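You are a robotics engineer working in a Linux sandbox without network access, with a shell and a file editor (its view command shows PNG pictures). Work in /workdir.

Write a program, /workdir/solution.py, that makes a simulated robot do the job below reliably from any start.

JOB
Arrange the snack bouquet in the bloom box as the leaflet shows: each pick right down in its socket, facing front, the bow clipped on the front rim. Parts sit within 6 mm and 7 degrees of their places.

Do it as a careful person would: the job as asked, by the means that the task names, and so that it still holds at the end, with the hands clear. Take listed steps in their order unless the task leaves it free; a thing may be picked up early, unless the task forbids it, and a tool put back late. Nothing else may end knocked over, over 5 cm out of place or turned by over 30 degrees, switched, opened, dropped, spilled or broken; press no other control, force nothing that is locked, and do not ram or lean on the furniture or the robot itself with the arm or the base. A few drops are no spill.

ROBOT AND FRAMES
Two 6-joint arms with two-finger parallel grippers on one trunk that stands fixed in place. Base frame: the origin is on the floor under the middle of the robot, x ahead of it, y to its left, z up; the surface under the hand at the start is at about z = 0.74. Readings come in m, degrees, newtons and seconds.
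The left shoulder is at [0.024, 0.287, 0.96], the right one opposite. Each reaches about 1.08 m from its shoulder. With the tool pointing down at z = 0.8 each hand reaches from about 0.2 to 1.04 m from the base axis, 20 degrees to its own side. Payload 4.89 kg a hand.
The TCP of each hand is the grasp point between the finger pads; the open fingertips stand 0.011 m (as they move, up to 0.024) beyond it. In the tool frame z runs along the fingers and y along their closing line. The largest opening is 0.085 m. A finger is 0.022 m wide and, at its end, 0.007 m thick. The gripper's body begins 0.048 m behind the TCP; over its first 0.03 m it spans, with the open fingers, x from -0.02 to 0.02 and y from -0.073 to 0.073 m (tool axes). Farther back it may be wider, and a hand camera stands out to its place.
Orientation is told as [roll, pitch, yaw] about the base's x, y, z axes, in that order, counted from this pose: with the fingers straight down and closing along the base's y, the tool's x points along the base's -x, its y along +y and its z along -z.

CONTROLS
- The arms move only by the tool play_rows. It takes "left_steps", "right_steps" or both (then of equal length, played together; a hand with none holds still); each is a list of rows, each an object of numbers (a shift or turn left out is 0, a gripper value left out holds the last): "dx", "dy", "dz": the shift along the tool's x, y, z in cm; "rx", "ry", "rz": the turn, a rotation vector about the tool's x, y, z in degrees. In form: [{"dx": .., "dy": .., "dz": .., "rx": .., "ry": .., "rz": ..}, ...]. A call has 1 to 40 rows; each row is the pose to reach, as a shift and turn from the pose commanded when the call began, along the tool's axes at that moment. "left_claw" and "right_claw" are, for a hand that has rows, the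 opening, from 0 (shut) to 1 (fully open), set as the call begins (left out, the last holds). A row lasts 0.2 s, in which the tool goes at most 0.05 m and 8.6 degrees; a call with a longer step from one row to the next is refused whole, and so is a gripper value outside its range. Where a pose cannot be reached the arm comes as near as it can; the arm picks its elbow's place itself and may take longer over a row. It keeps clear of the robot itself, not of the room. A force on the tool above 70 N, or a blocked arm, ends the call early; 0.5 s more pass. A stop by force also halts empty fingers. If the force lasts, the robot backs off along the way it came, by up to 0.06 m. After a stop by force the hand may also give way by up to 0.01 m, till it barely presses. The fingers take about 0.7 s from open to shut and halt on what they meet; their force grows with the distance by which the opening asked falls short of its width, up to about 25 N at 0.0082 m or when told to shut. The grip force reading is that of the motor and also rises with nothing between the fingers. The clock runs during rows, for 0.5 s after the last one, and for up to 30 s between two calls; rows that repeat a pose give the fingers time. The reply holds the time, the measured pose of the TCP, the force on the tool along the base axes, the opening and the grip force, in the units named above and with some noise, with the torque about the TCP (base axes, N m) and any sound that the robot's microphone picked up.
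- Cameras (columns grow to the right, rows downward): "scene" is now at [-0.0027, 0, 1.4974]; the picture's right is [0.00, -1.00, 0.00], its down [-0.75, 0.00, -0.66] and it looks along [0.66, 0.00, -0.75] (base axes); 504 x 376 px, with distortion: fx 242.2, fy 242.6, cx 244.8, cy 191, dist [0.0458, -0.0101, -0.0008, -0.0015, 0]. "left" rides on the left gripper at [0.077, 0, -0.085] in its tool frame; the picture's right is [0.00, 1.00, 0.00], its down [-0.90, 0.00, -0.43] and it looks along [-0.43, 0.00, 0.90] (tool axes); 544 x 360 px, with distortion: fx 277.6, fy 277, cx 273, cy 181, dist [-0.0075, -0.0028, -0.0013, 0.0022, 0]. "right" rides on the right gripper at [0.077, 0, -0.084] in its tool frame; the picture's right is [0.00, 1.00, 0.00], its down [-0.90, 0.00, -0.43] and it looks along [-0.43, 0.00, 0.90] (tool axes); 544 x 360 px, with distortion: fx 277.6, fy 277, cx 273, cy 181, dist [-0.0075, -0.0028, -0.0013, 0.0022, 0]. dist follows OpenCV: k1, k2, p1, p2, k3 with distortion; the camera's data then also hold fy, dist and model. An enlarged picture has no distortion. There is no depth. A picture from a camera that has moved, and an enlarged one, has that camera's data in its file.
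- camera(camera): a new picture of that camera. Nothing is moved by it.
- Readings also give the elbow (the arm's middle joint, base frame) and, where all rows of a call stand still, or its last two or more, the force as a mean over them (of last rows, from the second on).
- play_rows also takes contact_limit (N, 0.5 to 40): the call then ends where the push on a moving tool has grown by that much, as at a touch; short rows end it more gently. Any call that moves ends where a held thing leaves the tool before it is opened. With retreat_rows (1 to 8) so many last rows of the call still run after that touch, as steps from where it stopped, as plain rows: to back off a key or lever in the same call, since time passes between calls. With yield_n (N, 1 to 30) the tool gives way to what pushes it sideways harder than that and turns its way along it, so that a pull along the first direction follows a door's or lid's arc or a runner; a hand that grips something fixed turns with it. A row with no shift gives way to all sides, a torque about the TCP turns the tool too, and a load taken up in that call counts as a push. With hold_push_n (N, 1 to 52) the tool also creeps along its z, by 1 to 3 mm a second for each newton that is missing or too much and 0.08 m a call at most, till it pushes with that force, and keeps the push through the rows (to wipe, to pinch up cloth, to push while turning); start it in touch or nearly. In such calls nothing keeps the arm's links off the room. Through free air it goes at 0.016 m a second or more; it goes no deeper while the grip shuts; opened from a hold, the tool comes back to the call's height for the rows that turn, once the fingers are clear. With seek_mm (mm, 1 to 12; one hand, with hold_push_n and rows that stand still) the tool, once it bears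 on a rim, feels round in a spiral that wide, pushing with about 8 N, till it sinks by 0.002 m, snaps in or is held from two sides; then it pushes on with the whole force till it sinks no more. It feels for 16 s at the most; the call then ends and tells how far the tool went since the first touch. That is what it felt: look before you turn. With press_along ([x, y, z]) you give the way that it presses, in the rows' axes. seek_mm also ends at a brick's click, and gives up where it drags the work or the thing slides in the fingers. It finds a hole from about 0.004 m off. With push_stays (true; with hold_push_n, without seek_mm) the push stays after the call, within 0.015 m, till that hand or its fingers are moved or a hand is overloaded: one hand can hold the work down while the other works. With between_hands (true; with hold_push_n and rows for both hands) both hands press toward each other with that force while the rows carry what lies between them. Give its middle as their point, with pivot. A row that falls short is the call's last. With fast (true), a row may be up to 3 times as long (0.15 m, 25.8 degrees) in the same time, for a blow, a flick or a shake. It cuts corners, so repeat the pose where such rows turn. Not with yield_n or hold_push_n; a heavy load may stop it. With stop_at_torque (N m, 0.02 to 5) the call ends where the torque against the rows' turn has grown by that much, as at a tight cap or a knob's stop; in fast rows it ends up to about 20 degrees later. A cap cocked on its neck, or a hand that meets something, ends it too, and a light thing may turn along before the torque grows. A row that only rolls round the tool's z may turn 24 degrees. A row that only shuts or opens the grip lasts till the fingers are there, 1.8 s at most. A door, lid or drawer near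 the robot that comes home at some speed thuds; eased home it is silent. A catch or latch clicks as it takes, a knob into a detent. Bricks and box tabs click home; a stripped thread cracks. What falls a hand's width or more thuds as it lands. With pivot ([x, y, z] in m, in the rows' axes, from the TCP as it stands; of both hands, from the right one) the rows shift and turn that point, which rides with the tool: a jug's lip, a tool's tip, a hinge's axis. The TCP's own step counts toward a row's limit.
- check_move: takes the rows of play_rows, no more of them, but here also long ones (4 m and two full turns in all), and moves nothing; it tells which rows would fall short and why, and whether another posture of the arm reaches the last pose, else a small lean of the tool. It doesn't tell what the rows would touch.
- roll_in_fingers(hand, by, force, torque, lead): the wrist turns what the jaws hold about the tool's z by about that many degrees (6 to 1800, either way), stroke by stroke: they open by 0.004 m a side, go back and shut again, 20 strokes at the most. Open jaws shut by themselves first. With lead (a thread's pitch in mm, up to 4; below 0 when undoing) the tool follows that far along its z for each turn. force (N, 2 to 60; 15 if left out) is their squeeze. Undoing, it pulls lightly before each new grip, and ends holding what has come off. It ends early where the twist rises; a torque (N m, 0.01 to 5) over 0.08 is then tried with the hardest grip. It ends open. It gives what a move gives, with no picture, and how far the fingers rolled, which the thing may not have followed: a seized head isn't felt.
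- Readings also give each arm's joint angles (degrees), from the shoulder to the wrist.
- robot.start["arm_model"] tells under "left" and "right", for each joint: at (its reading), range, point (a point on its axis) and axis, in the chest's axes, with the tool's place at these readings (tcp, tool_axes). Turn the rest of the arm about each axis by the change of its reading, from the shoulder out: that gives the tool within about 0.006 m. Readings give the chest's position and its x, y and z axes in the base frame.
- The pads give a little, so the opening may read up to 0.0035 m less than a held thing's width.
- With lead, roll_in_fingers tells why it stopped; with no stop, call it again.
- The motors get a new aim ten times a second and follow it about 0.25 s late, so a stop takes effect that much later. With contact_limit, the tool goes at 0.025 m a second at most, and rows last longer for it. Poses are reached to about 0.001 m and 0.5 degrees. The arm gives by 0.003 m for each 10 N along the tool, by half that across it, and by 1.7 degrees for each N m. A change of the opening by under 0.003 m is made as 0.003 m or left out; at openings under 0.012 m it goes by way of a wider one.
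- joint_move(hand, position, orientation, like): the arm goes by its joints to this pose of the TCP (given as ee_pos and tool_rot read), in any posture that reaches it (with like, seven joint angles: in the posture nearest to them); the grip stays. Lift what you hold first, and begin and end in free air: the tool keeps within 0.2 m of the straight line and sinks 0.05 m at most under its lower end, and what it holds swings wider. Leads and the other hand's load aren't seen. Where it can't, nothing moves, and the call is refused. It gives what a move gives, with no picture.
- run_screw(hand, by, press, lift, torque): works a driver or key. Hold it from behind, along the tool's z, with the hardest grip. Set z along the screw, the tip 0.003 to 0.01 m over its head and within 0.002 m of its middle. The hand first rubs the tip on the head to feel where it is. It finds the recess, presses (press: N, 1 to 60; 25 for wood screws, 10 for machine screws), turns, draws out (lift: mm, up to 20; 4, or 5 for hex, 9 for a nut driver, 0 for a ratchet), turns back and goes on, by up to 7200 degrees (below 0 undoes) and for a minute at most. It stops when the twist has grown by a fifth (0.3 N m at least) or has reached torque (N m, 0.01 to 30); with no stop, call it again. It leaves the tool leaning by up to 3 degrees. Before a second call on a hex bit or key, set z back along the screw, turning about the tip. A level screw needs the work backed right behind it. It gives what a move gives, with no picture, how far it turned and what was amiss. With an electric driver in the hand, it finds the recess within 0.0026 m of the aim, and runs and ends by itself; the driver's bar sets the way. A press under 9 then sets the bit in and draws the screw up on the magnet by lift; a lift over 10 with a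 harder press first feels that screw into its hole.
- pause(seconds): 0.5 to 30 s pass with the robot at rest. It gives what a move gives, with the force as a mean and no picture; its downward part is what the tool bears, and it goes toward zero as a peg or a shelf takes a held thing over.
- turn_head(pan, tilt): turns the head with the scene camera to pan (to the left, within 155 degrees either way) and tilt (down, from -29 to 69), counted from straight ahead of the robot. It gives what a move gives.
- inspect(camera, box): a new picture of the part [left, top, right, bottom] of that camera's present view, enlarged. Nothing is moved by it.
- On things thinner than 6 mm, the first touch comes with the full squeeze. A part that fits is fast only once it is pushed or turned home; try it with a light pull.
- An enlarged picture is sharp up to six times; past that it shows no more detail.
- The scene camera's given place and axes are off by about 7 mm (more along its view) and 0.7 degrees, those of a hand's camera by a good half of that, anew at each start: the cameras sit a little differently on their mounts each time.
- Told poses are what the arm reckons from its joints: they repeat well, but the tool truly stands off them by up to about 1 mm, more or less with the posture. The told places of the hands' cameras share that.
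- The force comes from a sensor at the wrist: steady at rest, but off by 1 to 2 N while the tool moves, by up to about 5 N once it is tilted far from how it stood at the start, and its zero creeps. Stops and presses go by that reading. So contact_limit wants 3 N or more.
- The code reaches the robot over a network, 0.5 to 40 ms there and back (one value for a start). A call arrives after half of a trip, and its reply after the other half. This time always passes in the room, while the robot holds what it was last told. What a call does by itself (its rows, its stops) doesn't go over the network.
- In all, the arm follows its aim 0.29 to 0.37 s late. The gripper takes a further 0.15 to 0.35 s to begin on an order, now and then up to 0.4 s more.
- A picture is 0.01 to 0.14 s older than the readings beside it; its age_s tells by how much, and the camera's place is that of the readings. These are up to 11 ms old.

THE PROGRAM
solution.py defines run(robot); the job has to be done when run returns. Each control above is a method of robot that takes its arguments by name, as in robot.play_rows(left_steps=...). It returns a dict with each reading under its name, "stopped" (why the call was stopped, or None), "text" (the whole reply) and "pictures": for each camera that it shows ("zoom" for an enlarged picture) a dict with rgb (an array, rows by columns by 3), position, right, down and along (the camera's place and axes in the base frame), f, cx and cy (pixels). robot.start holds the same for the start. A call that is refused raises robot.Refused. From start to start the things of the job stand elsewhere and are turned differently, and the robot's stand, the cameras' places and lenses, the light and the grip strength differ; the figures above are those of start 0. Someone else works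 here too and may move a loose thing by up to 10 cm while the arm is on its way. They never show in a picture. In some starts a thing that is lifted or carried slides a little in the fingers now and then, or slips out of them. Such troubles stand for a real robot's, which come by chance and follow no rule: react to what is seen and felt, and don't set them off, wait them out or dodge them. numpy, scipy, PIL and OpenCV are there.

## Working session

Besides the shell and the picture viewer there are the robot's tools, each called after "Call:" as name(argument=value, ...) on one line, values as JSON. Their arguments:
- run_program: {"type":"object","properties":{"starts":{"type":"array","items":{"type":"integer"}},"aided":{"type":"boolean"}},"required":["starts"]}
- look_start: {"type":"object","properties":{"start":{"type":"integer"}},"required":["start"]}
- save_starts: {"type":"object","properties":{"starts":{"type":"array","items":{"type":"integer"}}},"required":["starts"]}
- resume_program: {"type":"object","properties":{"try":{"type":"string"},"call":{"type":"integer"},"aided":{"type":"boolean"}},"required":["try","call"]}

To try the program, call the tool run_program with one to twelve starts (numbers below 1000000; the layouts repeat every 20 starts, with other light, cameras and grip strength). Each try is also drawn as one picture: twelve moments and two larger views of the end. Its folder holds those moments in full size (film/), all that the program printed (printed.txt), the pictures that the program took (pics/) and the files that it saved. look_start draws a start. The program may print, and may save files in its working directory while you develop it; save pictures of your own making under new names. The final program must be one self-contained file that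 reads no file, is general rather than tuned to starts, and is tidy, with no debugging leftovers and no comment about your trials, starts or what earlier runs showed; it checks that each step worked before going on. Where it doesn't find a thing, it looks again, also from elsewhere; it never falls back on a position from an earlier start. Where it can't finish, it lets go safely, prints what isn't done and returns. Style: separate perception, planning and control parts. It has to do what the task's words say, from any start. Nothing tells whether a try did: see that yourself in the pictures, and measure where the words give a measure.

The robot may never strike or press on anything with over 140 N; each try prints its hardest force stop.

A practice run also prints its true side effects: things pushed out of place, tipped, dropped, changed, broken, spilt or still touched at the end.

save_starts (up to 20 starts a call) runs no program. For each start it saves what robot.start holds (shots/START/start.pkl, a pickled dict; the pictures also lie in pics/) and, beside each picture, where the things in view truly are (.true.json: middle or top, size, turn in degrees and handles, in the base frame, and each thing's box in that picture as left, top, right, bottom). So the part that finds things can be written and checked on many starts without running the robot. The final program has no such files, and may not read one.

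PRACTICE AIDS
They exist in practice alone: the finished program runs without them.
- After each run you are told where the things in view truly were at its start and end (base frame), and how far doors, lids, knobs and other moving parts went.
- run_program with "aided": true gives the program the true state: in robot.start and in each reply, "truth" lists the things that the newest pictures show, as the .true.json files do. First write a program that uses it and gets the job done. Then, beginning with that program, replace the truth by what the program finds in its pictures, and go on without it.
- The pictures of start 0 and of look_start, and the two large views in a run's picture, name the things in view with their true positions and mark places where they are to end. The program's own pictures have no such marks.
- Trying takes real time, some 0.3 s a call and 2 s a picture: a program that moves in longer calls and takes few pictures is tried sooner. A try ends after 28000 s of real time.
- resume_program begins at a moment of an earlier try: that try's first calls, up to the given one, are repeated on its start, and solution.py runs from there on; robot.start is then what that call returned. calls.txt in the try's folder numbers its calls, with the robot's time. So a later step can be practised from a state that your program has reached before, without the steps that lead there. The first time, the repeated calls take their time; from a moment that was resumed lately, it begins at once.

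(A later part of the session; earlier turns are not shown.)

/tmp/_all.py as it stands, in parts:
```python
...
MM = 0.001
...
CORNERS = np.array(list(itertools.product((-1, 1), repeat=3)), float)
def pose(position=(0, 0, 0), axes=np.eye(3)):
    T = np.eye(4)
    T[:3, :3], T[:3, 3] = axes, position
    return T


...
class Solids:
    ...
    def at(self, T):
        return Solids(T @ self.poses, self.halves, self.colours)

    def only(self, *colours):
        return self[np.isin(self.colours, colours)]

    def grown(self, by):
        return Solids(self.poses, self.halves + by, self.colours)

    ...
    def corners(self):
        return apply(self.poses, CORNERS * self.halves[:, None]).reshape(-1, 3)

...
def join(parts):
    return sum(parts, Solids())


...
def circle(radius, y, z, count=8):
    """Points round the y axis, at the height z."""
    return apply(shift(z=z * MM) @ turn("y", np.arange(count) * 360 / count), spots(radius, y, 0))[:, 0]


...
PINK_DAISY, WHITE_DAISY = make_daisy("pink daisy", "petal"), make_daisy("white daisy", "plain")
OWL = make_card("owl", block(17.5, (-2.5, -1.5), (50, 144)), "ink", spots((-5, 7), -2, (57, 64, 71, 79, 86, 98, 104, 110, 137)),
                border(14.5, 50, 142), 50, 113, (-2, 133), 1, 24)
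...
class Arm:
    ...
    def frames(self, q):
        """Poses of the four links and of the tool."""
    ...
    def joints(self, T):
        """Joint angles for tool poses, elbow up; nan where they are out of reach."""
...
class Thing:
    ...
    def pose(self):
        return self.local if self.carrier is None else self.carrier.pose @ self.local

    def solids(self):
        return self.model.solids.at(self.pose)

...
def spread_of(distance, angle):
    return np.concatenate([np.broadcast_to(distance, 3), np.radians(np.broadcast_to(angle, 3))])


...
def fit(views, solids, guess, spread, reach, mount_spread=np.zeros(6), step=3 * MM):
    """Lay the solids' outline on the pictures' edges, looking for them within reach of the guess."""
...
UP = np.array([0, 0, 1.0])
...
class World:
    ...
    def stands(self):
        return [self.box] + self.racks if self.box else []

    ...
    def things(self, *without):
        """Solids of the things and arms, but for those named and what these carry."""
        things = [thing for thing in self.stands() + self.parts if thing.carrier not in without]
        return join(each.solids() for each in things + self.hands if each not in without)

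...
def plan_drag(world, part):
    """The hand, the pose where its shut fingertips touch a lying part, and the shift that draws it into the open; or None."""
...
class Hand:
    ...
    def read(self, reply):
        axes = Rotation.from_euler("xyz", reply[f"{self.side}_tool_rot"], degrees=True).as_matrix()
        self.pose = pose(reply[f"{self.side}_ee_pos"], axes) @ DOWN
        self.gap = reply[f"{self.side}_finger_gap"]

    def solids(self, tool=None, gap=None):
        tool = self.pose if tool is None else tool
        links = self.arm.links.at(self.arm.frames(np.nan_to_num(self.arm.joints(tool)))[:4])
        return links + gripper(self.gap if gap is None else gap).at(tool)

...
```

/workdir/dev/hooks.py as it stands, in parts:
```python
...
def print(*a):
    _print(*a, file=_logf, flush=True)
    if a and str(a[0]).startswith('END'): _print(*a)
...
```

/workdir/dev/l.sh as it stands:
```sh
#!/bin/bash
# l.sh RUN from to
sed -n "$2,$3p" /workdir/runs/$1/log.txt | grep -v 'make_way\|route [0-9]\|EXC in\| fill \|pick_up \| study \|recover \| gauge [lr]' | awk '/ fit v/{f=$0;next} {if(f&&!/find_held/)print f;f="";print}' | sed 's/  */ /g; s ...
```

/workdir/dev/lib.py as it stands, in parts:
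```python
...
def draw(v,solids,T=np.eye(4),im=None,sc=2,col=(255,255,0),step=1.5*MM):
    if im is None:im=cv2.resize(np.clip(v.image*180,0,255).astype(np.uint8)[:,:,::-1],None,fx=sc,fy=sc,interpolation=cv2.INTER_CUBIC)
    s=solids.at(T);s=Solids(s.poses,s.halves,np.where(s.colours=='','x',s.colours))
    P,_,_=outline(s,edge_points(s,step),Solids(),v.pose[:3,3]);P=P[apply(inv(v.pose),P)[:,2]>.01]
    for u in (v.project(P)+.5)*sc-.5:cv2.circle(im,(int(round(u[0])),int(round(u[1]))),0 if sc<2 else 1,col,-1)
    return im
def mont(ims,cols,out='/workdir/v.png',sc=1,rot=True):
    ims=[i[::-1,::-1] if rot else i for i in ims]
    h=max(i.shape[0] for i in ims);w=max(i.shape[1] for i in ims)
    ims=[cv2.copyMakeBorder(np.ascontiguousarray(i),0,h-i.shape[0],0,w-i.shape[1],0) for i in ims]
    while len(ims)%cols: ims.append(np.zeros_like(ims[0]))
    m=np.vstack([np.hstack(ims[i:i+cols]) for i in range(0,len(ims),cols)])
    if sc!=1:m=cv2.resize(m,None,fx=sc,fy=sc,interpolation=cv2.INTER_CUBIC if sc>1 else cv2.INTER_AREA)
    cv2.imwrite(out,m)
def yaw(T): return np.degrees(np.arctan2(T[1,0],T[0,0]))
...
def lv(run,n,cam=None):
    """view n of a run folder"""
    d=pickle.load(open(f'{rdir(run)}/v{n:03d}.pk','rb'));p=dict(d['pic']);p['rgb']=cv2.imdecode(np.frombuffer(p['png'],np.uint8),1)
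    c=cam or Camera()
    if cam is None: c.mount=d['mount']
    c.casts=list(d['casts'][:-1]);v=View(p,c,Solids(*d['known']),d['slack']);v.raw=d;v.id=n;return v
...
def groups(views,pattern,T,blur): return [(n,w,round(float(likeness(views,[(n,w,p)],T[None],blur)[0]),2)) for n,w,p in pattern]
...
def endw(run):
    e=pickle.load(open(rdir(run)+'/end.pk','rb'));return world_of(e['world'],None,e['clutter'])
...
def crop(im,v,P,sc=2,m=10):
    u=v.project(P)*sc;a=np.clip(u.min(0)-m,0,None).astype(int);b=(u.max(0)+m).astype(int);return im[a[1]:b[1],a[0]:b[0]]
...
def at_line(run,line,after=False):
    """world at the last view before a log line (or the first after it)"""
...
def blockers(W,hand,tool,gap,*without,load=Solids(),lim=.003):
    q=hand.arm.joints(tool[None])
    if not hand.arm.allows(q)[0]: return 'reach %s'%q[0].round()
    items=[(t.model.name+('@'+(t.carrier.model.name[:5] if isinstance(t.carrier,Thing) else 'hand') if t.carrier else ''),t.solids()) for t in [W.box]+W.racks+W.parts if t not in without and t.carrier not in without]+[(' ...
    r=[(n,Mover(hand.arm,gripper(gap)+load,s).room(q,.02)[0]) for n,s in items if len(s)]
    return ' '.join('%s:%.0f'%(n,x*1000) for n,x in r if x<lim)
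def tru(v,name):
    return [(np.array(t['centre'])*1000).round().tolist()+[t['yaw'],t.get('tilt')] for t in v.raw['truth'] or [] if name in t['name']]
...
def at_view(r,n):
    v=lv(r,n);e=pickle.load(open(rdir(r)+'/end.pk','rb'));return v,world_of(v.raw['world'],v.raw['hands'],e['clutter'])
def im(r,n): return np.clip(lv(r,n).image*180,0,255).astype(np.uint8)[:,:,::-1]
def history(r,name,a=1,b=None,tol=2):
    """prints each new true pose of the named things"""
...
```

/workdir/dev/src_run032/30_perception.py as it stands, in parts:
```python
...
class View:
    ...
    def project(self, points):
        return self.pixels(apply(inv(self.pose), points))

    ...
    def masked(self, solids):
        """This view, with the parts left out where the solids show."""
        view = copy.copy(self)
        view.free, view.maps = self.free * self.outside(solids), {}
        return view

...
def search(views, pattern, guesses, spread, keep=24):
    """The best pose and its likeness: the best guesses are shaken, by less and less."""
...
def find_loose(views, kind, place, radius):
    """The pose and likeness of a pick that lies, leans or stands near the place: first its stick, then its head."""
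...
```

View /workdir/runs/032_start90/film.png

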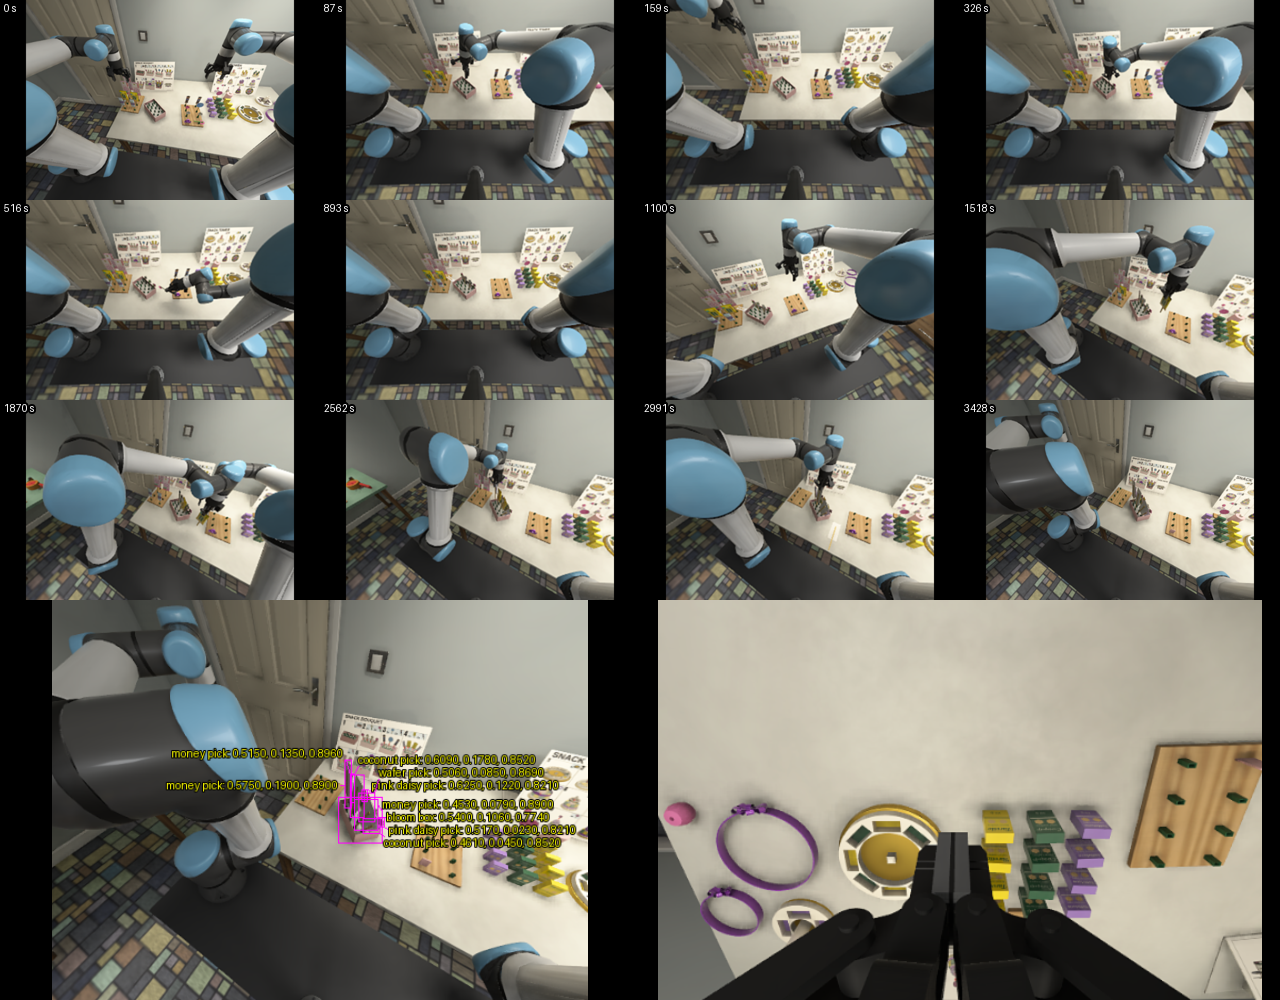

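```bash
cd /workdir && grep -B6 -A2 'something outside' runs/020_start5/log.txt | cut -c1-170 | head -12; python3 - <<'E'
exec(open('/workdir/dev/lib.py').read())
r='032_start90'
def show(W,h,T,gap):
    q=h.arm.joints(T);print('tool',T[:3,3],'z',T[:3,2],'q',q)
    S=h.arm.links.at(h.arm.frames(q)[:4])
    for k in range(4): c=S[k:k+1].corners();print('  link',k,c.min(0),c.max(0))
    print('  ',blockers(W,h,T,gap,lim=.019))
v,W=at_view(r,101);p=[p for p in W.parts if p.model is OWL and not p.carrier][0];p.local=fit([lv(r,n) for n in (99,100,101)],OWL.solids,p.pose,spread_of(.003,(4,4,3)),.003,step=MM).pose
for m in (1,1,1):
    p.misses=m;h,T,step=plan_drag(W,p);print(step,yaw(T));show(W,h,T,0)
W=at_line(r,660);print(W.n);v,W2=at_view(r,245);print([(p.model.name,p.pose[:3,3]) for p in W2.missing]);print(W2.bare[:7]);print(tru(lv(r,250),'money'))
history(r,'money',245,275,5)
E
```

```text
 1679 c643  fill coconut
 1679 c643   pick_up coconut
 1679 c643    study coconut
 1697 c649     find_lying v192-194 coconut -> (<[417. 200. 782.] -167> 0.707) [5s]
 1697 c649     fit v192-194 -> Fit([416.2  200.44 782.15] -165.9 sh 0.98 n 129) 
 1697 c649    plan_rescue coconut -> (right <[  0. -25.  77.] 0> 0.038 0.052) 
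 1726 c657    STOP stopped in row 25 (right hand): the arm was blocked (forearm on something outside); the commanded pose is now the measured one
 1730 c659    EXC in pick_up Trouble stopped in row 25 (right hand): the arm was blocked (forearm on something outside); the commanded pose is now the measured one
 1730 c659   EXC in fill Trouble stopped in row 25 (right hand): the arm was blocked (forearm on something outside); the commanded pose is now the measured one
Trouble: stopped in row 25 (right hand): the arm was blocked (forearm on something outside); the commanded pose is now the measured one.
 1730 c659  fill coconut
 1730 c659   take left coconut
[ 0.02 -0.08  0.  ] -29.999999999999996
tool [0.68 0.25 0.79] z [-0.37  0.21 -0.91] q [  7.31  46.    76.61  99.33  99.38 159.25]
  link 0 [-0.06  0.16  0.87] [0.45 0.37 1.35]
  link 1 [0.29 0.28 0.98] [0.76 0.43 1.32]
  link 2 [0.61 0.16 0.98] [0.76 0.41 1.11]
  link 3 [0.6  0.14 0.94] [0.84 0.26 1.11]
   snack rack:4 money@snack:19 money@snack:5 money@snack:12 owl:-0 table:18
[ 0.02 -0.04  0.  ] -29.999999999999996
tool [0.68 0.25 0.79] z [-0.37  0.21 -0.91] q [  7.31  46.    76.61  99.33  99.38 159.25]
  link 0 [-0.06  0.16  0.87] [0.45 0.37 1.35]
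  link 1 [0.29 0.28 0.98] [0.76 0.43 1.32]
  link 2 [0.61 0.16 0.98] [0.76 0.41 1.11]
  link 3 [0.6  0.14 0.94] [0.84 0.26 1.11]
   snack rack:4 money@snack:19 money@snack:5 money@snack:12 owl:-0 table:18
[ 0.02 -0.08  0.  ] -29.999999999999996
tool [0.68 0.25 0.79] z [-0.37  0.21 -0.91] q [  7.31  46.    76.61  99.33  99.38 159.25]
  link 0 [-0.06  0.16  0.87] [0.45 0.37 1.35]
  link 1 [0.29 0.28 0.98] [0.76 0.43 1.32]
  link 2 [0.61 0.16 0.98] [0.76 0.41 1.11]
  link 3 [0.6  0.14 0.94] [0.84 0.26 1.11]
   snack rack:4 money@snack:19 money@snack:5 money@snack:12 owl:-0 table:18
244
[('money', array([ 0.27, -0.07,  0.74]))]
[[ 0.44 -0.07  0.74]
 [ 0.44 -0.04  0.74]
 [ 0.65 -0.04  0.74]
 [ 0.47 -0.07  0.74]
 [ 0.4  -0.04  0.74]
 [ 0.4  -0.07  0.74]
 [ 0.61 -0.04  0.74]]
[[454.0, 78.0, 890.0, 42.0, 18], [382.0, -71.0, 742.0, 90.0, 90], [709.0, 372.0, 874.0, -92.0, 2]]
v245 t2864 money pi [454, 78, 890, 42, 18]
v245 t2864 money pi [382, -71, 742, 90, 90]
v245 t2864 money pi [709, 372, 874, -92, 2]
v258 t2955 money pi [470, -70, 919, 180, 2]
v261 t2979 money pi [516, 133, 1150, 42, 0]
v262 t2984 money pi [515, 135, 946, 42, 0]
v263 t3017 money pi [516, 134, 896, 42, 1]
v273 t3105 money pi [476, -131, 920, -150, 45]
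```

```bash
cd /workdir && sed -n 389,437p src/30_perception.py; python3 - <<'E'
exec(open('/workdir/dev/lib.py').read())
r='032_start90'
v,W=at_view(r,1) if 0 else (lv(r,1),endw(r))
print([(t['name'],t['centre'],t.get('size'),t['yaw'],t.get('tilt')) for t in v.raw['truth'] if 'pick' not in t['name']][:12])
C=W.clutter;tops=C.poses[:,:3,3]+C.halves*UP
im1=cv2.resize(im(r,1),None,fx=2,fy=2)
for p,u in zip(tops,v.project(tops)*2): cv2.circle(im1,(int(u[0]),int(u[1])),2,(0,0,255) if p[2]>.9 else (255,0,0),-1)
m=np.zeros((750,750,3),np.uint8)
for p in tops[np.argsort(tops[:,2])]: cv2.circle(m,(int(375-p[1]*600),int(750-p[0]*600)),5,[int(x) for x in cv2.applyColorMap(np.uint8([[(p[2]-.74)/.3*255]]),cv2.COLORMAP_JET)[0,0]],-1)
for s in W.stands():
    for p in s.solids().corners(): cv2.circle(m,(int(375-p[1]*600),int(750-p[0]*600)),1,(255,255,255),-1)
mont([im1,m],2,rot=False,sc=.7)
k=(tops[:,1]>-.05)&(tops[:,2]>.9);print(tops[k].min(0),tops[k].max(0))
E
```

```text
def surface_points(views):
    """Points of whatever has a texture, in the first view's frame, from pictures taken a little apart."""
    def detail(view):
        grey = np.log(view.image.mean(2))
        return grey - cv2.GaussianBlur(grey, (0, 0), 3)

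    def lens(view):
        return np.array([[view.f, 0, view.centre[0]], [0, view.f, view.centre[1]], [0, 0, 1]])

    first, details = views[0], [detail(view) for view in views]
    nearness = np.linspace(1 / 1.1, 1 / 0.22, 110)
    costs = np.zeros((len(nearness),) + first.hue.shape, np.float32)
    for view, image in zip(views[1:], details[1:]):
        T = inv(view.pose) @ first.pose
        for cost, w in zip(costs, nearness):
            H = lens(view) @ (T[:3, :3] + np.outer(T[:3, 3], (0, 0, w))) @ inv(lens(first))
            seen = cv2.warpPerspective(image, H, image.shape[::-1], flags=cv2.INTER_LINEAR | cv2.WARP_INVERSE_MAP)
            cost += cv2.blur((seen - details[0]) ** 2, (9, 9)) / (len(views) - 1)
    best, least, energy = costs.argmin(0), costs.min(0), cv2.blur(details[0] ** 2, (9, 9))
    costs[np.abs(np.arange(len(nearness))[:, None, None] - best) < 6] = np.inf
    sure = ((least < 0.3 * energy) & (costs.min(0) > 2.5 * least) & (best > 0) & (details[0] ** 2 > 0.5 * energy)
            & (energy > 0.02 ** 2) & (cv2.erode(first.free, np.ones((15, 15))) > 0))
    rows, columns = np.nonzero(sure)
    return np.column_stack([columns, rows, np.ones(len(rows))]) @ inv(lens(first)).T / nearness[best[sure], None]


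def columns_under(points, cell=0.02):
    """Upright cuboids from the table up to the points, where enough of these lie together."""
    cells, index = np.unique(np.floor(points[:, :2] / cell), axis=0, return_inverse=True)
    columns = []
    for k in range(len(cells)):
        members = points[index.ravel() == k]
        if len(members) >= 10:
            low, high = np.percentile(members[:, :2], (5, 95), axis=0)
            top = np.sort(members[:, 2])[-6]
            columns.append(Solids(shift(*(low + high) / 2, (TABLE + top) / 2), (*(high - low) / 2, (top - TABLE) / 2), [""]))
    return join(columns).grown(0.004)


def bare_places(view, stands):
    """Places on the table near the robot that are bare and far from its edges, the best first."""
    def rings(*radii):
        return apply(turn("z", np.arange(0, 360, 15)), spots(radii, 0, 0)).reshape(-1, 3)

    points, wide = on_table(np.arange(0.3, 0.7, 0.035), np.arange(-0.28, 0.29, 0.035)), rings(100, 130, 160, 190)
    points = points[stands.distance(points) > 0.06]
    score = (likeness([view], [("plain", True, rings(20, 45, 70)), ("edge", False, rings(20, 45, 70))], placed(points), 0.005)
             * likeness([view.masked(stands.grown(0.01))], [("plain", True, wide), ("edge", False, wide)], placed(points), 0.005))
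    return points[np.argsort(0.3 * np.linalg.norm(points[:, :2] - (0.42, 0), axis=1) - score)[:16]]
[('bloom box', [0.542, 0.105, 0.774], [0.19, 0.112, 0.068], 43.0, 0), ('clip-on bow', [0.458, -0.183, 0.786], [0.057, 0.021, 0.033], -88.0, 1)]
[ 0.89 -0.05  0.9 ] [1.13 0.91 1.02]
```

View /workdir/v.png

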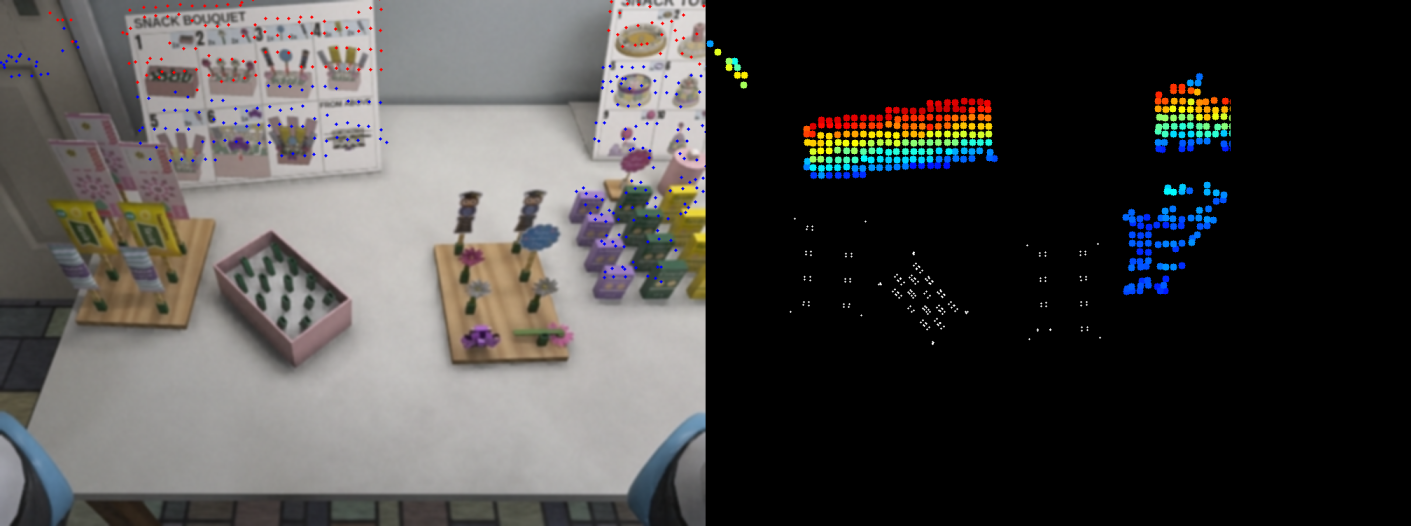

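```bash
cd /workdir && bash dev/l.sh 032_start97 100 130 120; python3 - <<'E'
exec(open('/workdir/dev/lib.py').read())
r='032_start97'
history(r,'pink',45,70,4)
E
```

```text
 451 find_held v46-48 pink daisy -> <[510. -34. 801.] 149> 
 451 gauge moved [ 0.14 -0.98 -0.03] [-0.1 0.05 -0.61] gap 7.6
 467 DROP pink daisy <[609. 76. 891.] -22>
Trouble: injected drop.
 471 closed right 0.0 31.5 [-0.1, 0.1, 0.4]
 471 lose pink daisy
 492 presence v49-51 pink daisy -> 0.069 
 492 find_standing v49-51 pink daisy -> 
 492 hunt pink daisy
 512 find_loose v52-54 pink daisy -> (<[745. -20. 789.] -118> 0.043) 
 531 find_loose v55-57 pink daisy -> (<[710. -28. 837.] 169> 0.051) 
 546 find_loose v58-60 pink daisy -> (<[703. -32. 848.] -142> 0.052) 
 564 find_loose v61-63 pink daisy -> (<[650. 62. 856.] 42> 0.002) 
 587 find_loose v64-66 pink daisy -> (<[717. -25. 826.] 126> 0.061) 
 606 find_loose v67-69 pink daisy -> (<[910. 225. 854.] -97> 0.000) 
 625 find_loose v70-72 pink daisy -> (<[515. 88. 797.] -165> 0.000) 
 643 find_loose v73-75 pink daisy -> (<[260. 352. 851.] 126> 0.000) 
 664 find_loose v76-78 pink daisy -> (<[705. -51. 870.] -69> 0.000) 
 683 find_loose v79-81 pink daisy -> (<[589. 554. 870.] 90> 0.000) 
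 701 find_loose v82-84 pink daisy -> (<[598. 534. 796.] 160> 0.000) 
 723 find_loose v85-87 pink daisy -> (<[357. -50. 905.] -138> 0.000) 
 741 find_loose v88-90 pink daisy -> (<[201. 510. 814.] 61> 0.000) 
 759 find_loose v91-93 pink daisy -> (<[ 714. -531. 839.] 151> 0.000) 
 778 find_loose v94-96 pink daisy -> (<[ 689. -564. 818.] -56> 0.000) 
 794 find_loose v97-99 pink daisy -> (<[ 467. -231. 874.] 84> 0.000) 
The pink daisy is nowhere to be seen.
 794 hunt pink daisy
v45 t405 pink dai [647, -7, 821, 10, 20]
v45 t405 pink dai [758, -139, 801, -92, 2]
v46 t442 pink dai [512, -31, 847, 150, 0]
v49 t482 pink dai [682, -4, 811, 141, 126]
```

```bash
cd /workdir && python3 - <<'E'
exec(open('/workdir/dev/lib.py').read())
r='032_start97'
I=[]
for n in range(52,58):
    v=lv(r,n);I.append(crop(cv2.resize(im(r,n),None,fx=2,fy=2,interpolation=cv2.INTER_CUBIC),v,np.array([.69,-.005,.8])+CORNERS*.05))
mont(I,3)
E
```

```text
(no output)
```

View /workdir/v.png

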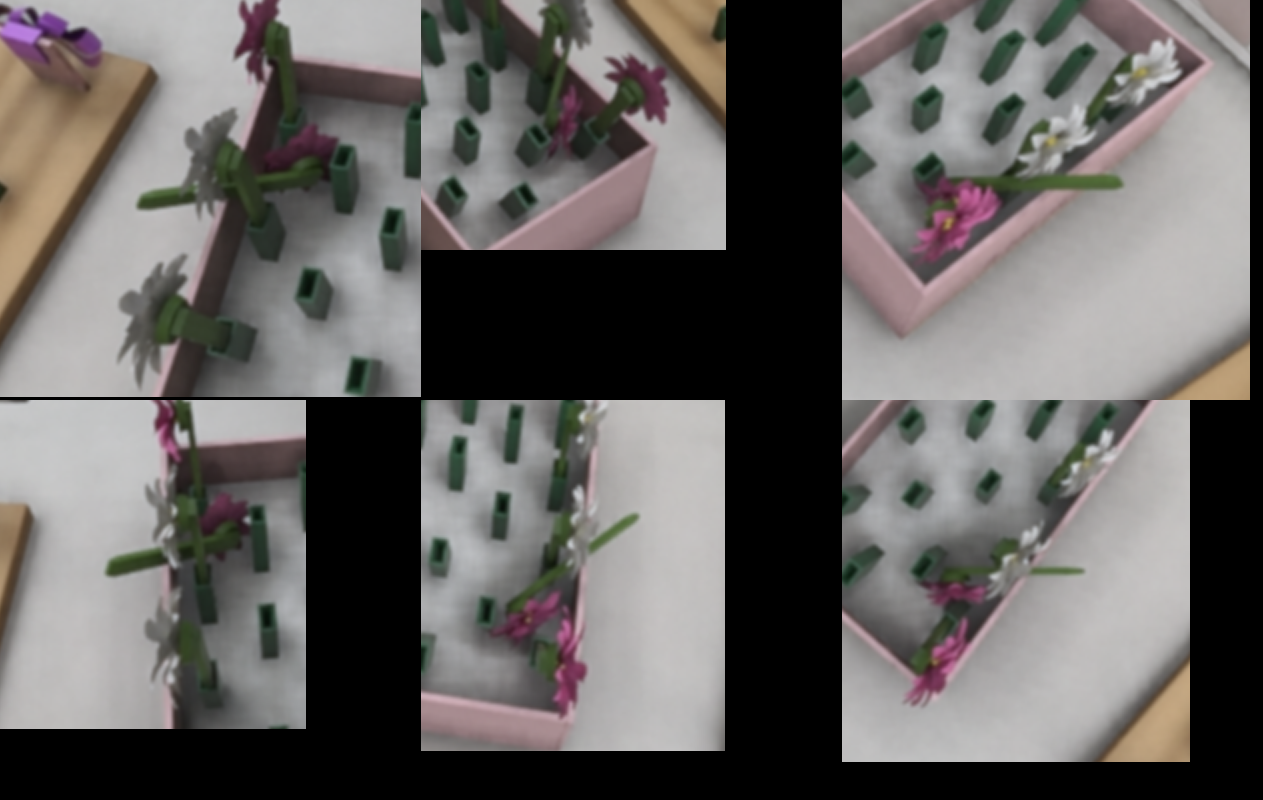

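```bash
cd /workdir && grep -n 'def likeness' -A62 src/30_perception.py | cut -d- -f2- ; grep -n 'def find_loose' -A22 src/30_perception.py | cut -d- -f2-; sed -n 56,73p src/20_models.py; cat dev/t_loose.py
```

```text
126:def likeness(views, pattern, poses, blur):
    """From 0 to 1, how well the pictures show the pattern at each of the poses."""
    if len(poses) > 20000:
        return np.concatenate([likeness(views, pattern, part, blur) for part in np.array_split(poses, 1 + len(poses) // 20000)])
    cameras = [(inv(view.pose) @ poses).astype(np.float32) for view in views]
    score = np.ones(len(poses))
    for colours, wanted, points in pattern:
        total = 0
        for view, T in zip(views, cameras):
            pixels, width = view.pixels(apply(T, points)), blur * view.f / max(np.median(T[:, 2, 3]), 0.1)
            for name, weight in sides(colours, T):
                total = total + weight * sample(view.evidence(name, width), pixels).sum(1).T
        found, seen = total
        doubt = 0.1 * len(points) * len(views)
        score *= 0.03 + 0.97 * ((found if wanted else seen - found) + (0.1 if wanted else 0.7) * doubt) / (seen + doubt)
        if wanted:
            lowest = poses[:, 2, 3] + (poses[:, 2, :3] @ points.T).min(1)
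            score *= 0.1 + 0.9 * ramp(lowest + blur, TABLE - 0.008, TABLE - 0.002)
    return score


def likeliest(views, pattern, poses, blur, count):
    return poses[np.argsort(-likeness(views, pattern, poses, blur))[:count]]


def search(views, pattern, guesses, spread, keep=24):
    """The best pose and its likeness: the best guesses are shaken, by less and less."""
    blur = spread[0] / 2
    best, middle = likeliest(views, pattern, guesses, blur, keep), pose(pattern[0][2].mean(0))
    for scale in (1, 0.8, 0.6, 0.4, 0.25, 0.15):
        steps = RANDOM.normal(size=(len(best), 2400 // len(best), 6)) * spread * scale
        steps[:, 0] = 0
        tries = best[:, None] @ middle @ twist(steps) @ inv(middle)
        scores = likeness(views, pattern, tries.reshape(-1, 4, 4), blur * scale).reshape(tries.shape[:2])
        order = np.argsort(-scores.max(1))[:max(3, 2 * len(best) // 3)]
        best = tries[order, scores.argmax(1)[order]]
    return best[0], scores.max()


def edge_points(solids, step):
    """Points on the coloured cuboids' edges: place, direction, the normals of both faces, and the cuboid."""
    rows = []
    for index in np.flatnonzero(solids.colours != ""):
        T, half = solids.poses[index], solids.halves[index]
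        for a, sign_b, sign_c in itertools.product(range(3), (-1, 1), (-1, 1)):
            b, c, n = (a + 1) % 3, (a + 2) % 3, int(np.clip(2 * half[a] / step, 1, 30))
            along, one, other = T[:3, a], sign_b * T[:3, b], sign_c * T[:3, c]
            rows += [(T[:3, 3] + half[b] * one + half[c] * other + t * half[a] * along, along, one, other, index)
                     for t in (2 * np.arange(n) + 1) / n - 1]
    return [np.array(column) for column in zip(*rows)]


def outline(solids, edges, others, eye):
    """Those edge points that part their colour from another one, with the directions across the edge."""
    points, along, one, other, index = edges
    rays = points - eye
    turning = ((one * rays).sum(1) < 0) != ((other * rays).sum(1) < 0)
    across = unit(np.cross(along, rays))
    across *= np.sign((across * (one + other)).sum(1, keepdims=True))
    points, across, index = points[turning], across[turning], index[turning]
    inner, outer = solids.hits(eye, points - 0.1 * MM * across), solids.hits(eye, points + 1.2 * MM * across)
    ours = (inner.argmin(0) == index) & ((solids.colours[outer.argmin(0)] != solids.colours[index])
                                         | np.isinf(outer.min(0)))
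310:def find_loose(views, kind, place, radius):
    """The pose and likeness of a pick that lies, leans or stands near the place: first its stick, then its head."""
    thin = [(kind.colour, True, spots(0, 0, 0)), (kind.colour, False, ring(10, 10, 0)[::2])]
    points = likely_points(views, thin, around(place, radius, 0.003, np.arange(0.002, 0.15, 0.005)), 0.002, 1200)
    turns = turn("z", np.arange(0, 360, 8))[:, None] @ turn("x", np.arange(0, 136, 15)) @ shift(z=-0.6 * kind.bare)
    sticks = placed(points, turns.reshape(-1, 4, 4))
    sticks = sticks[apply(sticks, [(0, 0, 0), (0, 0, kind.hold[2])])[..., 2].min(1) > TABLE - 0.008]
    sticks = likeliest(views, [(kind.colour, True, kind.foot[2:-1])], sticks, 0.002, 30000)
    sticks = likeliest(views, kind.pattern[:3], sticks, 0.002, 3000)
    guesses = (sticks[:, None] @ turn("z", np.arange(0, 360, 45))).reshape(-1, 4, 4)
    return search(views, kind.pattern, guesses, spread_of(0.003, (4, 3, 10)), keep=48)


def find_standing(views, kind, sockets, screen):
    """The pose of a pick that stands in one of the sockets, right down or not; None if it doesn't show."""
    poses = (sockets[:, None] @ placed(spots(0, 0, np.arange(0, 17, 2)))).reshape(-1, 4, 4)
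    best = likeliest(views, kind.signs + kind.pattern[4:], poses, 0.002, 1)[0]
    return best if presence(views, Thing(kind, best), screen) > 0.7 else None


def find_held(views, part, tool, gap):
    """The pose of a part in the fingers, where it may have slid between the pads; None if it doesn't show."""
    kind, pads = part.model, tool @ shift(z=fingertip(gap) - 0.012)
def make_pick(name, colour, body, front, marks, bare, stick, hold, thickness, opening, give=1.0):
    """A stick runs on behind the head; against yellow its edges can't be told, so there it is left out."""
    solids = block(3.5, 1.2, (0, 2), colour) + block(4, 1.5, (2, bare if front == "yellow" else stick), colour) + body
    shaft, both = np.linspace(4, bare - 4, 6), (colour, colour)
    spine = (front, colour), True, spots(0, 0, np.linspace(bare + 7, stick - 6, 8))
    pattern = [(both, True, spots((-1.5, 1.5), 0, shaft)), (both, False, spots((-8, 8), 0, shaft)),
               (both, False, spots((-2, 2), 0, (-5, -8, -11))), spine] + marks
    signs = [(both, True, spots(0, 0, np.linspace(31, bare - 3, 6))), spine]
    return Pick(name, solids, pattern, marks[0][2], spots(0, 0, np.linspace(0, bare, 8)), signs,
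                np.array([0, *hold]) * MM, thickness * MM, opening * MM, give,
                (shift(z=0.05), shift(z=0.037), shift(z=0.014)), colour, bare * MM)


def make_daisy(name, petals):
    marks = [((petals, petals), True, circle(13, -8, 70, 12)[np.arange(12) != 3]), (("edge", "edge"), True, circle(16, -9, 70)),
             (("pollen", "stem"), True, spots((-1, 1), -7, 70)), ((petals, "stem"), True, spots((-6, 6), -4, 70))]
    return make_pick(name, "stem", disc(21, (-14.5, -1.5), 70, ""), petals, marks, 49, 73, (-4, 73), 7, 30, 0.5)

"""find_loose on all recorded hunts and studies that have a truth"""
import sys
exec(open('/workdir/dev/lib.py').read())
cases=[]
for r in sorted(glob.glob('/workdir/runs/0[1-9]*')):
    if not glob.glob(r+'/log.txt'): continue
    seen=set()
    for l in open(r+'/log.txt'):
        m=re.search(r'find_(?:lying|loose) v(\d+)-(\d+) (.*) -> \(<\[(.*?)\] (\S+)> ([\d.]+)',l)
        if not m: continue
        p=np.array(m[4].split(),float);key=(m[3],tuple((p//25).astype(int)))
        if key in seen: continue
        seen.add(key);cases.append((r,int(m[1]),int(m[2]),m[3],p,float(m[6])))
def one(c):
    r,a,b,k,p,sc=c;kind=KINDS[k];V=[lv(r,n) for n in range(a,b+1)];d=V[-1].raw
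    if not d['truth']: return
    W=world_of(d['world'],d['hands']);tr=sum((v.raw['truth'] for v in V),[])
    known=[q for q in W.parts if q.carrier is not None]
    alike=join(q.solids() for q in known)+W.things().only('socket','holder')
    A=np.array([np.eye(3)-np.outer(v.pose[:3,2],v.pose[:3,2]) for v in V]);place=np.linalg.solve(A.sum(0),np.einsum('nij,nj->i',A,[v.pose[:3,3] for v in V]))
    t=time.time();T,s=find_loose([v.masked(alike.grown(.002)) for v in V],kind,place,.17 if V[0].f<500 else .08)
    C=kind.solids.corners();mid=apply(T,(C.min(0)+C.max(0))/2)
    ts=[x for x in tr if x['name'].startswith(k)];e=min([np.linalg.norm(mid-x['centre']) for x in ts],default=9)
    free=[x for x in ts if all(np.linalg.norm(apply(q.pose,(C.min(0)+C.max(0))/2)-x['centre'])>.012 for q in known)]
    print(r[14:].replace('_start','/'),a,k[:7],'old %.2f new %.2f err %.0f'%(sc,s,e*1000),'free',len(free)>0,'pitch %.0f roll %.0f'%(np.degrees(np.arcsin(T[2,2])),np.degrees(np.arctan2(T[2,0],-T[2,1]))),'%.0fs'%(time.time()-t),flush=True)
    return T,V
if __name__=='__main__':
    for c in cases[int(sys.argv[1])::int(sys.argv[2])]:
        try: one(c)
        except Exception as e: print(c[:4],repr(e)[:80])
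```

```bash
cd /workdir && cat > /tmp/a.py <<'E'
exec(open('/workdir/dev/lib.py').read())
r='032_start97';kind=PINK_DAISY;C=kind.solids.corners();mid=(C.min(0)+C.max(0))/2
v,W=at_view(r,54);alike=join(q.solids() for q in W.parts)+W.things().only('socket','holder')
V=[lv(r,n).masked(alike.grown(.002)) for n in range(52,58)]
G=np.array([pose((.682,-.004,.811),R)@pose(-mid) for R in Rotation.random(200000).as_matrix() if abs(np.degrees(np.arccos(R[2,2]))-126)<4])
T,s=search(V,kind.pattern,G,spread_of(.003,(4,3,10)));print(T,s)
for a in (0,3): print(groups(V[a:a+3],kind.pattern,T,.0003));t=time.time();F,s=find_loose(V[a:a+3],kind,np.array([.65,.03,.74]),.17);print(F[:3,3],F[:3,2],s,time.time()-t)
I=[]
for v in V:
    i=cv2.resize((np.clip(v.image*180,0,255)*(.4+.6*v.free[...,None])).astype(np.uint8)[:,:,::-1],None,fx=2,fy=2,interpolation=cv2.INTER_CUBIC)
    I.append(crop(draw(v,kind.solids,T,i),v,np.array([.69,-.005,.8])+CORNERS*.04))
mont(I,3)
E
python3 /tmp/a.py; sed -n 1,125p src/30_perception.py
```

```text
[[-0.65  0.55 -0.53  0.71]
 [ 0.1   0.75  0.66 -0.03]
 [ 0.76  0.37 -0.54  0.84]
 [ 0.    0.    0.    1.  ]] 0.03434656713476644
[(('stem', 'stem'), True, 0.5), (('stem', 'stem'), False, 0.73), (('stem', 'stem'), False, 0.93), (('petal', 'stem'), True, 0.3), (('petal', 'petal'), True, 0.36), (('edge', 'edge'), True, 0.81), (('pollen', 'stem'), True, 0.57), (('petal', 'stem'), True, 0.62)]
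[ 0.74 -0.02  0.79] [-0.88  0.3   0.36] 0.04313085735893699 2.309788703918457
[(('stem', 'stem'), True, 0.62), (('stem', 'stem'), False, 0.87), (('stem', 'stem'), False, 0.97), (('petal', 'stem'), True, 0.55), (('petal', 'petal'), True, 0.46), (('edge', 'edge'), True, 0.83), (('pollen', 'stem'), True, 0.67), (('petal', 'stem'), True, 0.69)]
[0.69 0.   0.83] [-0.57  0.19 -0.8 ] 0.03065181997255254 2.3463733196258545


# ======================================================================================
# Perception
# ======================================================================================

# Each colour is one or more ranges: middle hue, its spread, least and most saturation, least and most brightness.
COLOURS = {
    "socket": [(203, 36, 0.16, 9, 0, 9)], "holder": [(228, 50, 0.16, 9, 0, 9)], "stem": [(248, 22, 0.3, 9, 0, 9)],
    "yellow": [(272, 12, 0.6, 9, 0, 9)], "pollen": [(280, 18, 0.3, 9, 0.2, 9)], "stick": [(287, 10, 0.25, 1.1, 0.15, 9)],
    "wood": [(306, 15, 0.22, 1.0, 0.1, 9)], "box": [(12, 34, 0.11, 0.6, 0.1, 9)], "petal": [(27, 24, 0.35, 9, 0.1, 9)],
    "note": [(35, 45, 0.07, 0.6, 0.2, 9)], "clip": [(56, 20, 0.4, 9, 0, 9)], "blue": [(147, 30, 0.25, 9, 0.1, 9)],
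    "wrapper": [(60, 45, 0.055, 9, 0.15, 9), (200, 40, 0.07, 0.4, 0.4, 9)], "plain": [(0, 999, 0, 0.16, 0.35, 9)],
    "ink": [(0, 999, 0, 0.3, 0, 0.55), (115, 50, 0.15, 9, 0, 9)],
}
LEVEL = np.array([1, 1, 0, 0, 0, 1.0])
RANDOM = np.random.default_rng(0)


def spread_of(distance, angle):
    return np.concatenate([np.broadcast_to(distance, 3), np.radians(np.broadcast_to(angle, 3))])


def ramp(value, zero, one):
    return np.clip((value - zero) / (one - zero + 1e-9), 0, 1)


def sample(image, pixels):
    """The image at pixels (rows x columns x 2), and 0 outside it."""
    return np.concatenate([cv2.remap(image, part.astype(np.float32), None, cv2.INTER_LINEAR)
                           for part in np.array_split(pixels, 1 + len(pixels) // 30000)])


def white_of(rgb):
    """The colour that the brighter grey parts of a picture have, or None."""
    pixels = cv2.blur(rgb, (3, 3))[::3, ::3].reshape(-1, 3) + 8.0
    grey = pixels[(np.abs(np.log(pixels / pixels[:, 1:2])).max(1) < 0.22) & (pixels[:, 1] > 70) & (pixels.max(1) < 258)]
    if len(grey) < 0.1 * len(pixels):
        return None
    return np.median(grey[grey[:, 1] >= np.percentile(grey[:, 1], 40)], 0)


class Camera:
    """What is learnt about a camera: how it sits on its mount, and its colour cast."""

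    def __init__(self):
        self.mount, self.casts = np.eye(4), []

    def balanced(self, rgb):
        white = white_of(rgb)
        if white is not None:
            self.casts.append(white / white[1])
        cast = np.median(self.casts, 0) if self.casts else np.ones(3)
        return ((rgb + 8.0) / cast / (190 if white is None else white[1])).astype(np.float32)


class View:
    """An undistorted picture, with the camera's pose and the solids that may stand in its way."""

    def __init__(self, picture, camera, known, slack=0.4 * MM):
        axes = Rotation.from_matrix(np.column_stack([picture[k] for k in ("right", "down", "along")])).as_matrix()
        self.told, self.camera, self.known, self.slack = pose(picture["position"], axes), camera, known, slack
        self.f, self.centre = picture["f"], np.array([picture["cx"], picture["cy"]])
        self.image = cv2.GaussianBlur(camera.balanced(picture["rgb"]), (0, 0), 0.8)
        red, blue = (np.log(self.image[..., k] / self.image[..., 1]) for k in (0, 2))
        self.hue, self.saturation = np.degrees(np.arctan2(blue, red)), np.hypot(red, blue)
        self.maps = {}
        self.free = self.outside(known)

    @property
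    def pose(self):
        return self.told @ self.camera.mount

    def pixels(self, local):
        """Where points of the camera's frame show."""
        return np.clip(self.f * local[..., :2] / np.maximum(local[..., 2:], 1e-4) + self.centre, -9e3, 9e3)

    def project(self, points):
        return self.pixels(apply(inv(self.pose), points))

    def outside(self, solids):
        """A map that is 1 where none of the solids shows."""
        free = np.ones(self.hue.shape, np.float32)
        for corners in apply(inv(self.pose) @ solids.poses, CORNERS * solids.halves[:, None]):
            if corners[:, 2].min() > 0.004:
                cv2.fillConvexPoly(free, cv2.convexHull(np.round(self.pixels(corners)).astype(np.int32)), 0)
        return free

    def masked(self, solids):
        """This view, with the parts left out where the solids show."""
        view = copy.copy(self)
        view.free, view.maps = self.free * self.outside(solids), {}
        return view

    def colour(self, name):
        """A map from 0 to 1 of a colour, or of the nearness of an edge."""
        if name == "edge" and name not in self.maps:
            smooth = cv2.GaussianBlur(np.log(self.image), (0, 0), 0.8)
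            steep = np.hypot(*np.gradient(smooth, axis=(0, 1))).max(2)
            self.maps[name] = cv2.dilate(ramp(steep, 0.012, 0.024), np.ones((3, 3)))
        if name not in self.maps:
            brightness = self.image.max(2)
            self.maps[name] = np.max([
                ramp(np.abs((self.hue - hue + 180) % 360 - 180), spread, 0.55 * spread)
                * ramp(self.saturation, 0.8 * least - 1e-3, 1.2 * least) * ramp(self.saturation, 1.15 * most, 0.85 * most)
                * ramp(brightness, 0.8 * dark, 1.2 * dark) * ramp(brightness, 1.2 * bright, 0.8 * bright)
                for hue, spread, least, most, dark, bright in COLOURS[name]], 0)
        return self.maps[name].astype(np.float32, copy=False)

    def evidence(self, name, blur):
        """Two channels, blurred by so many pixels: the colour where the view is free, and where it is free."""
        key = name, int(np.ceil(blur))
        if key not in self.maps:
            self.maps[key] = cv2.GaussianBlur(np.dstack([self.colour(name) * self.free, self.free]), (0, 0), key[1])
        return self.maps[key]


def sides(colours, T):
    """The colours of a pattern's entry, each with how far a camera that has the model at T can see it."""
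    if isinstance(colours, str):
        return [(colours, np.ones(T.shape[:-2]))]
    front = (T[..., :3, 1] * unit(T[..., :3, 3])).sum(-1)
    return [(name, ramp(sign * front, 0.1, 0.3)) for name, sign in zip(colours, (1, -1))]
```

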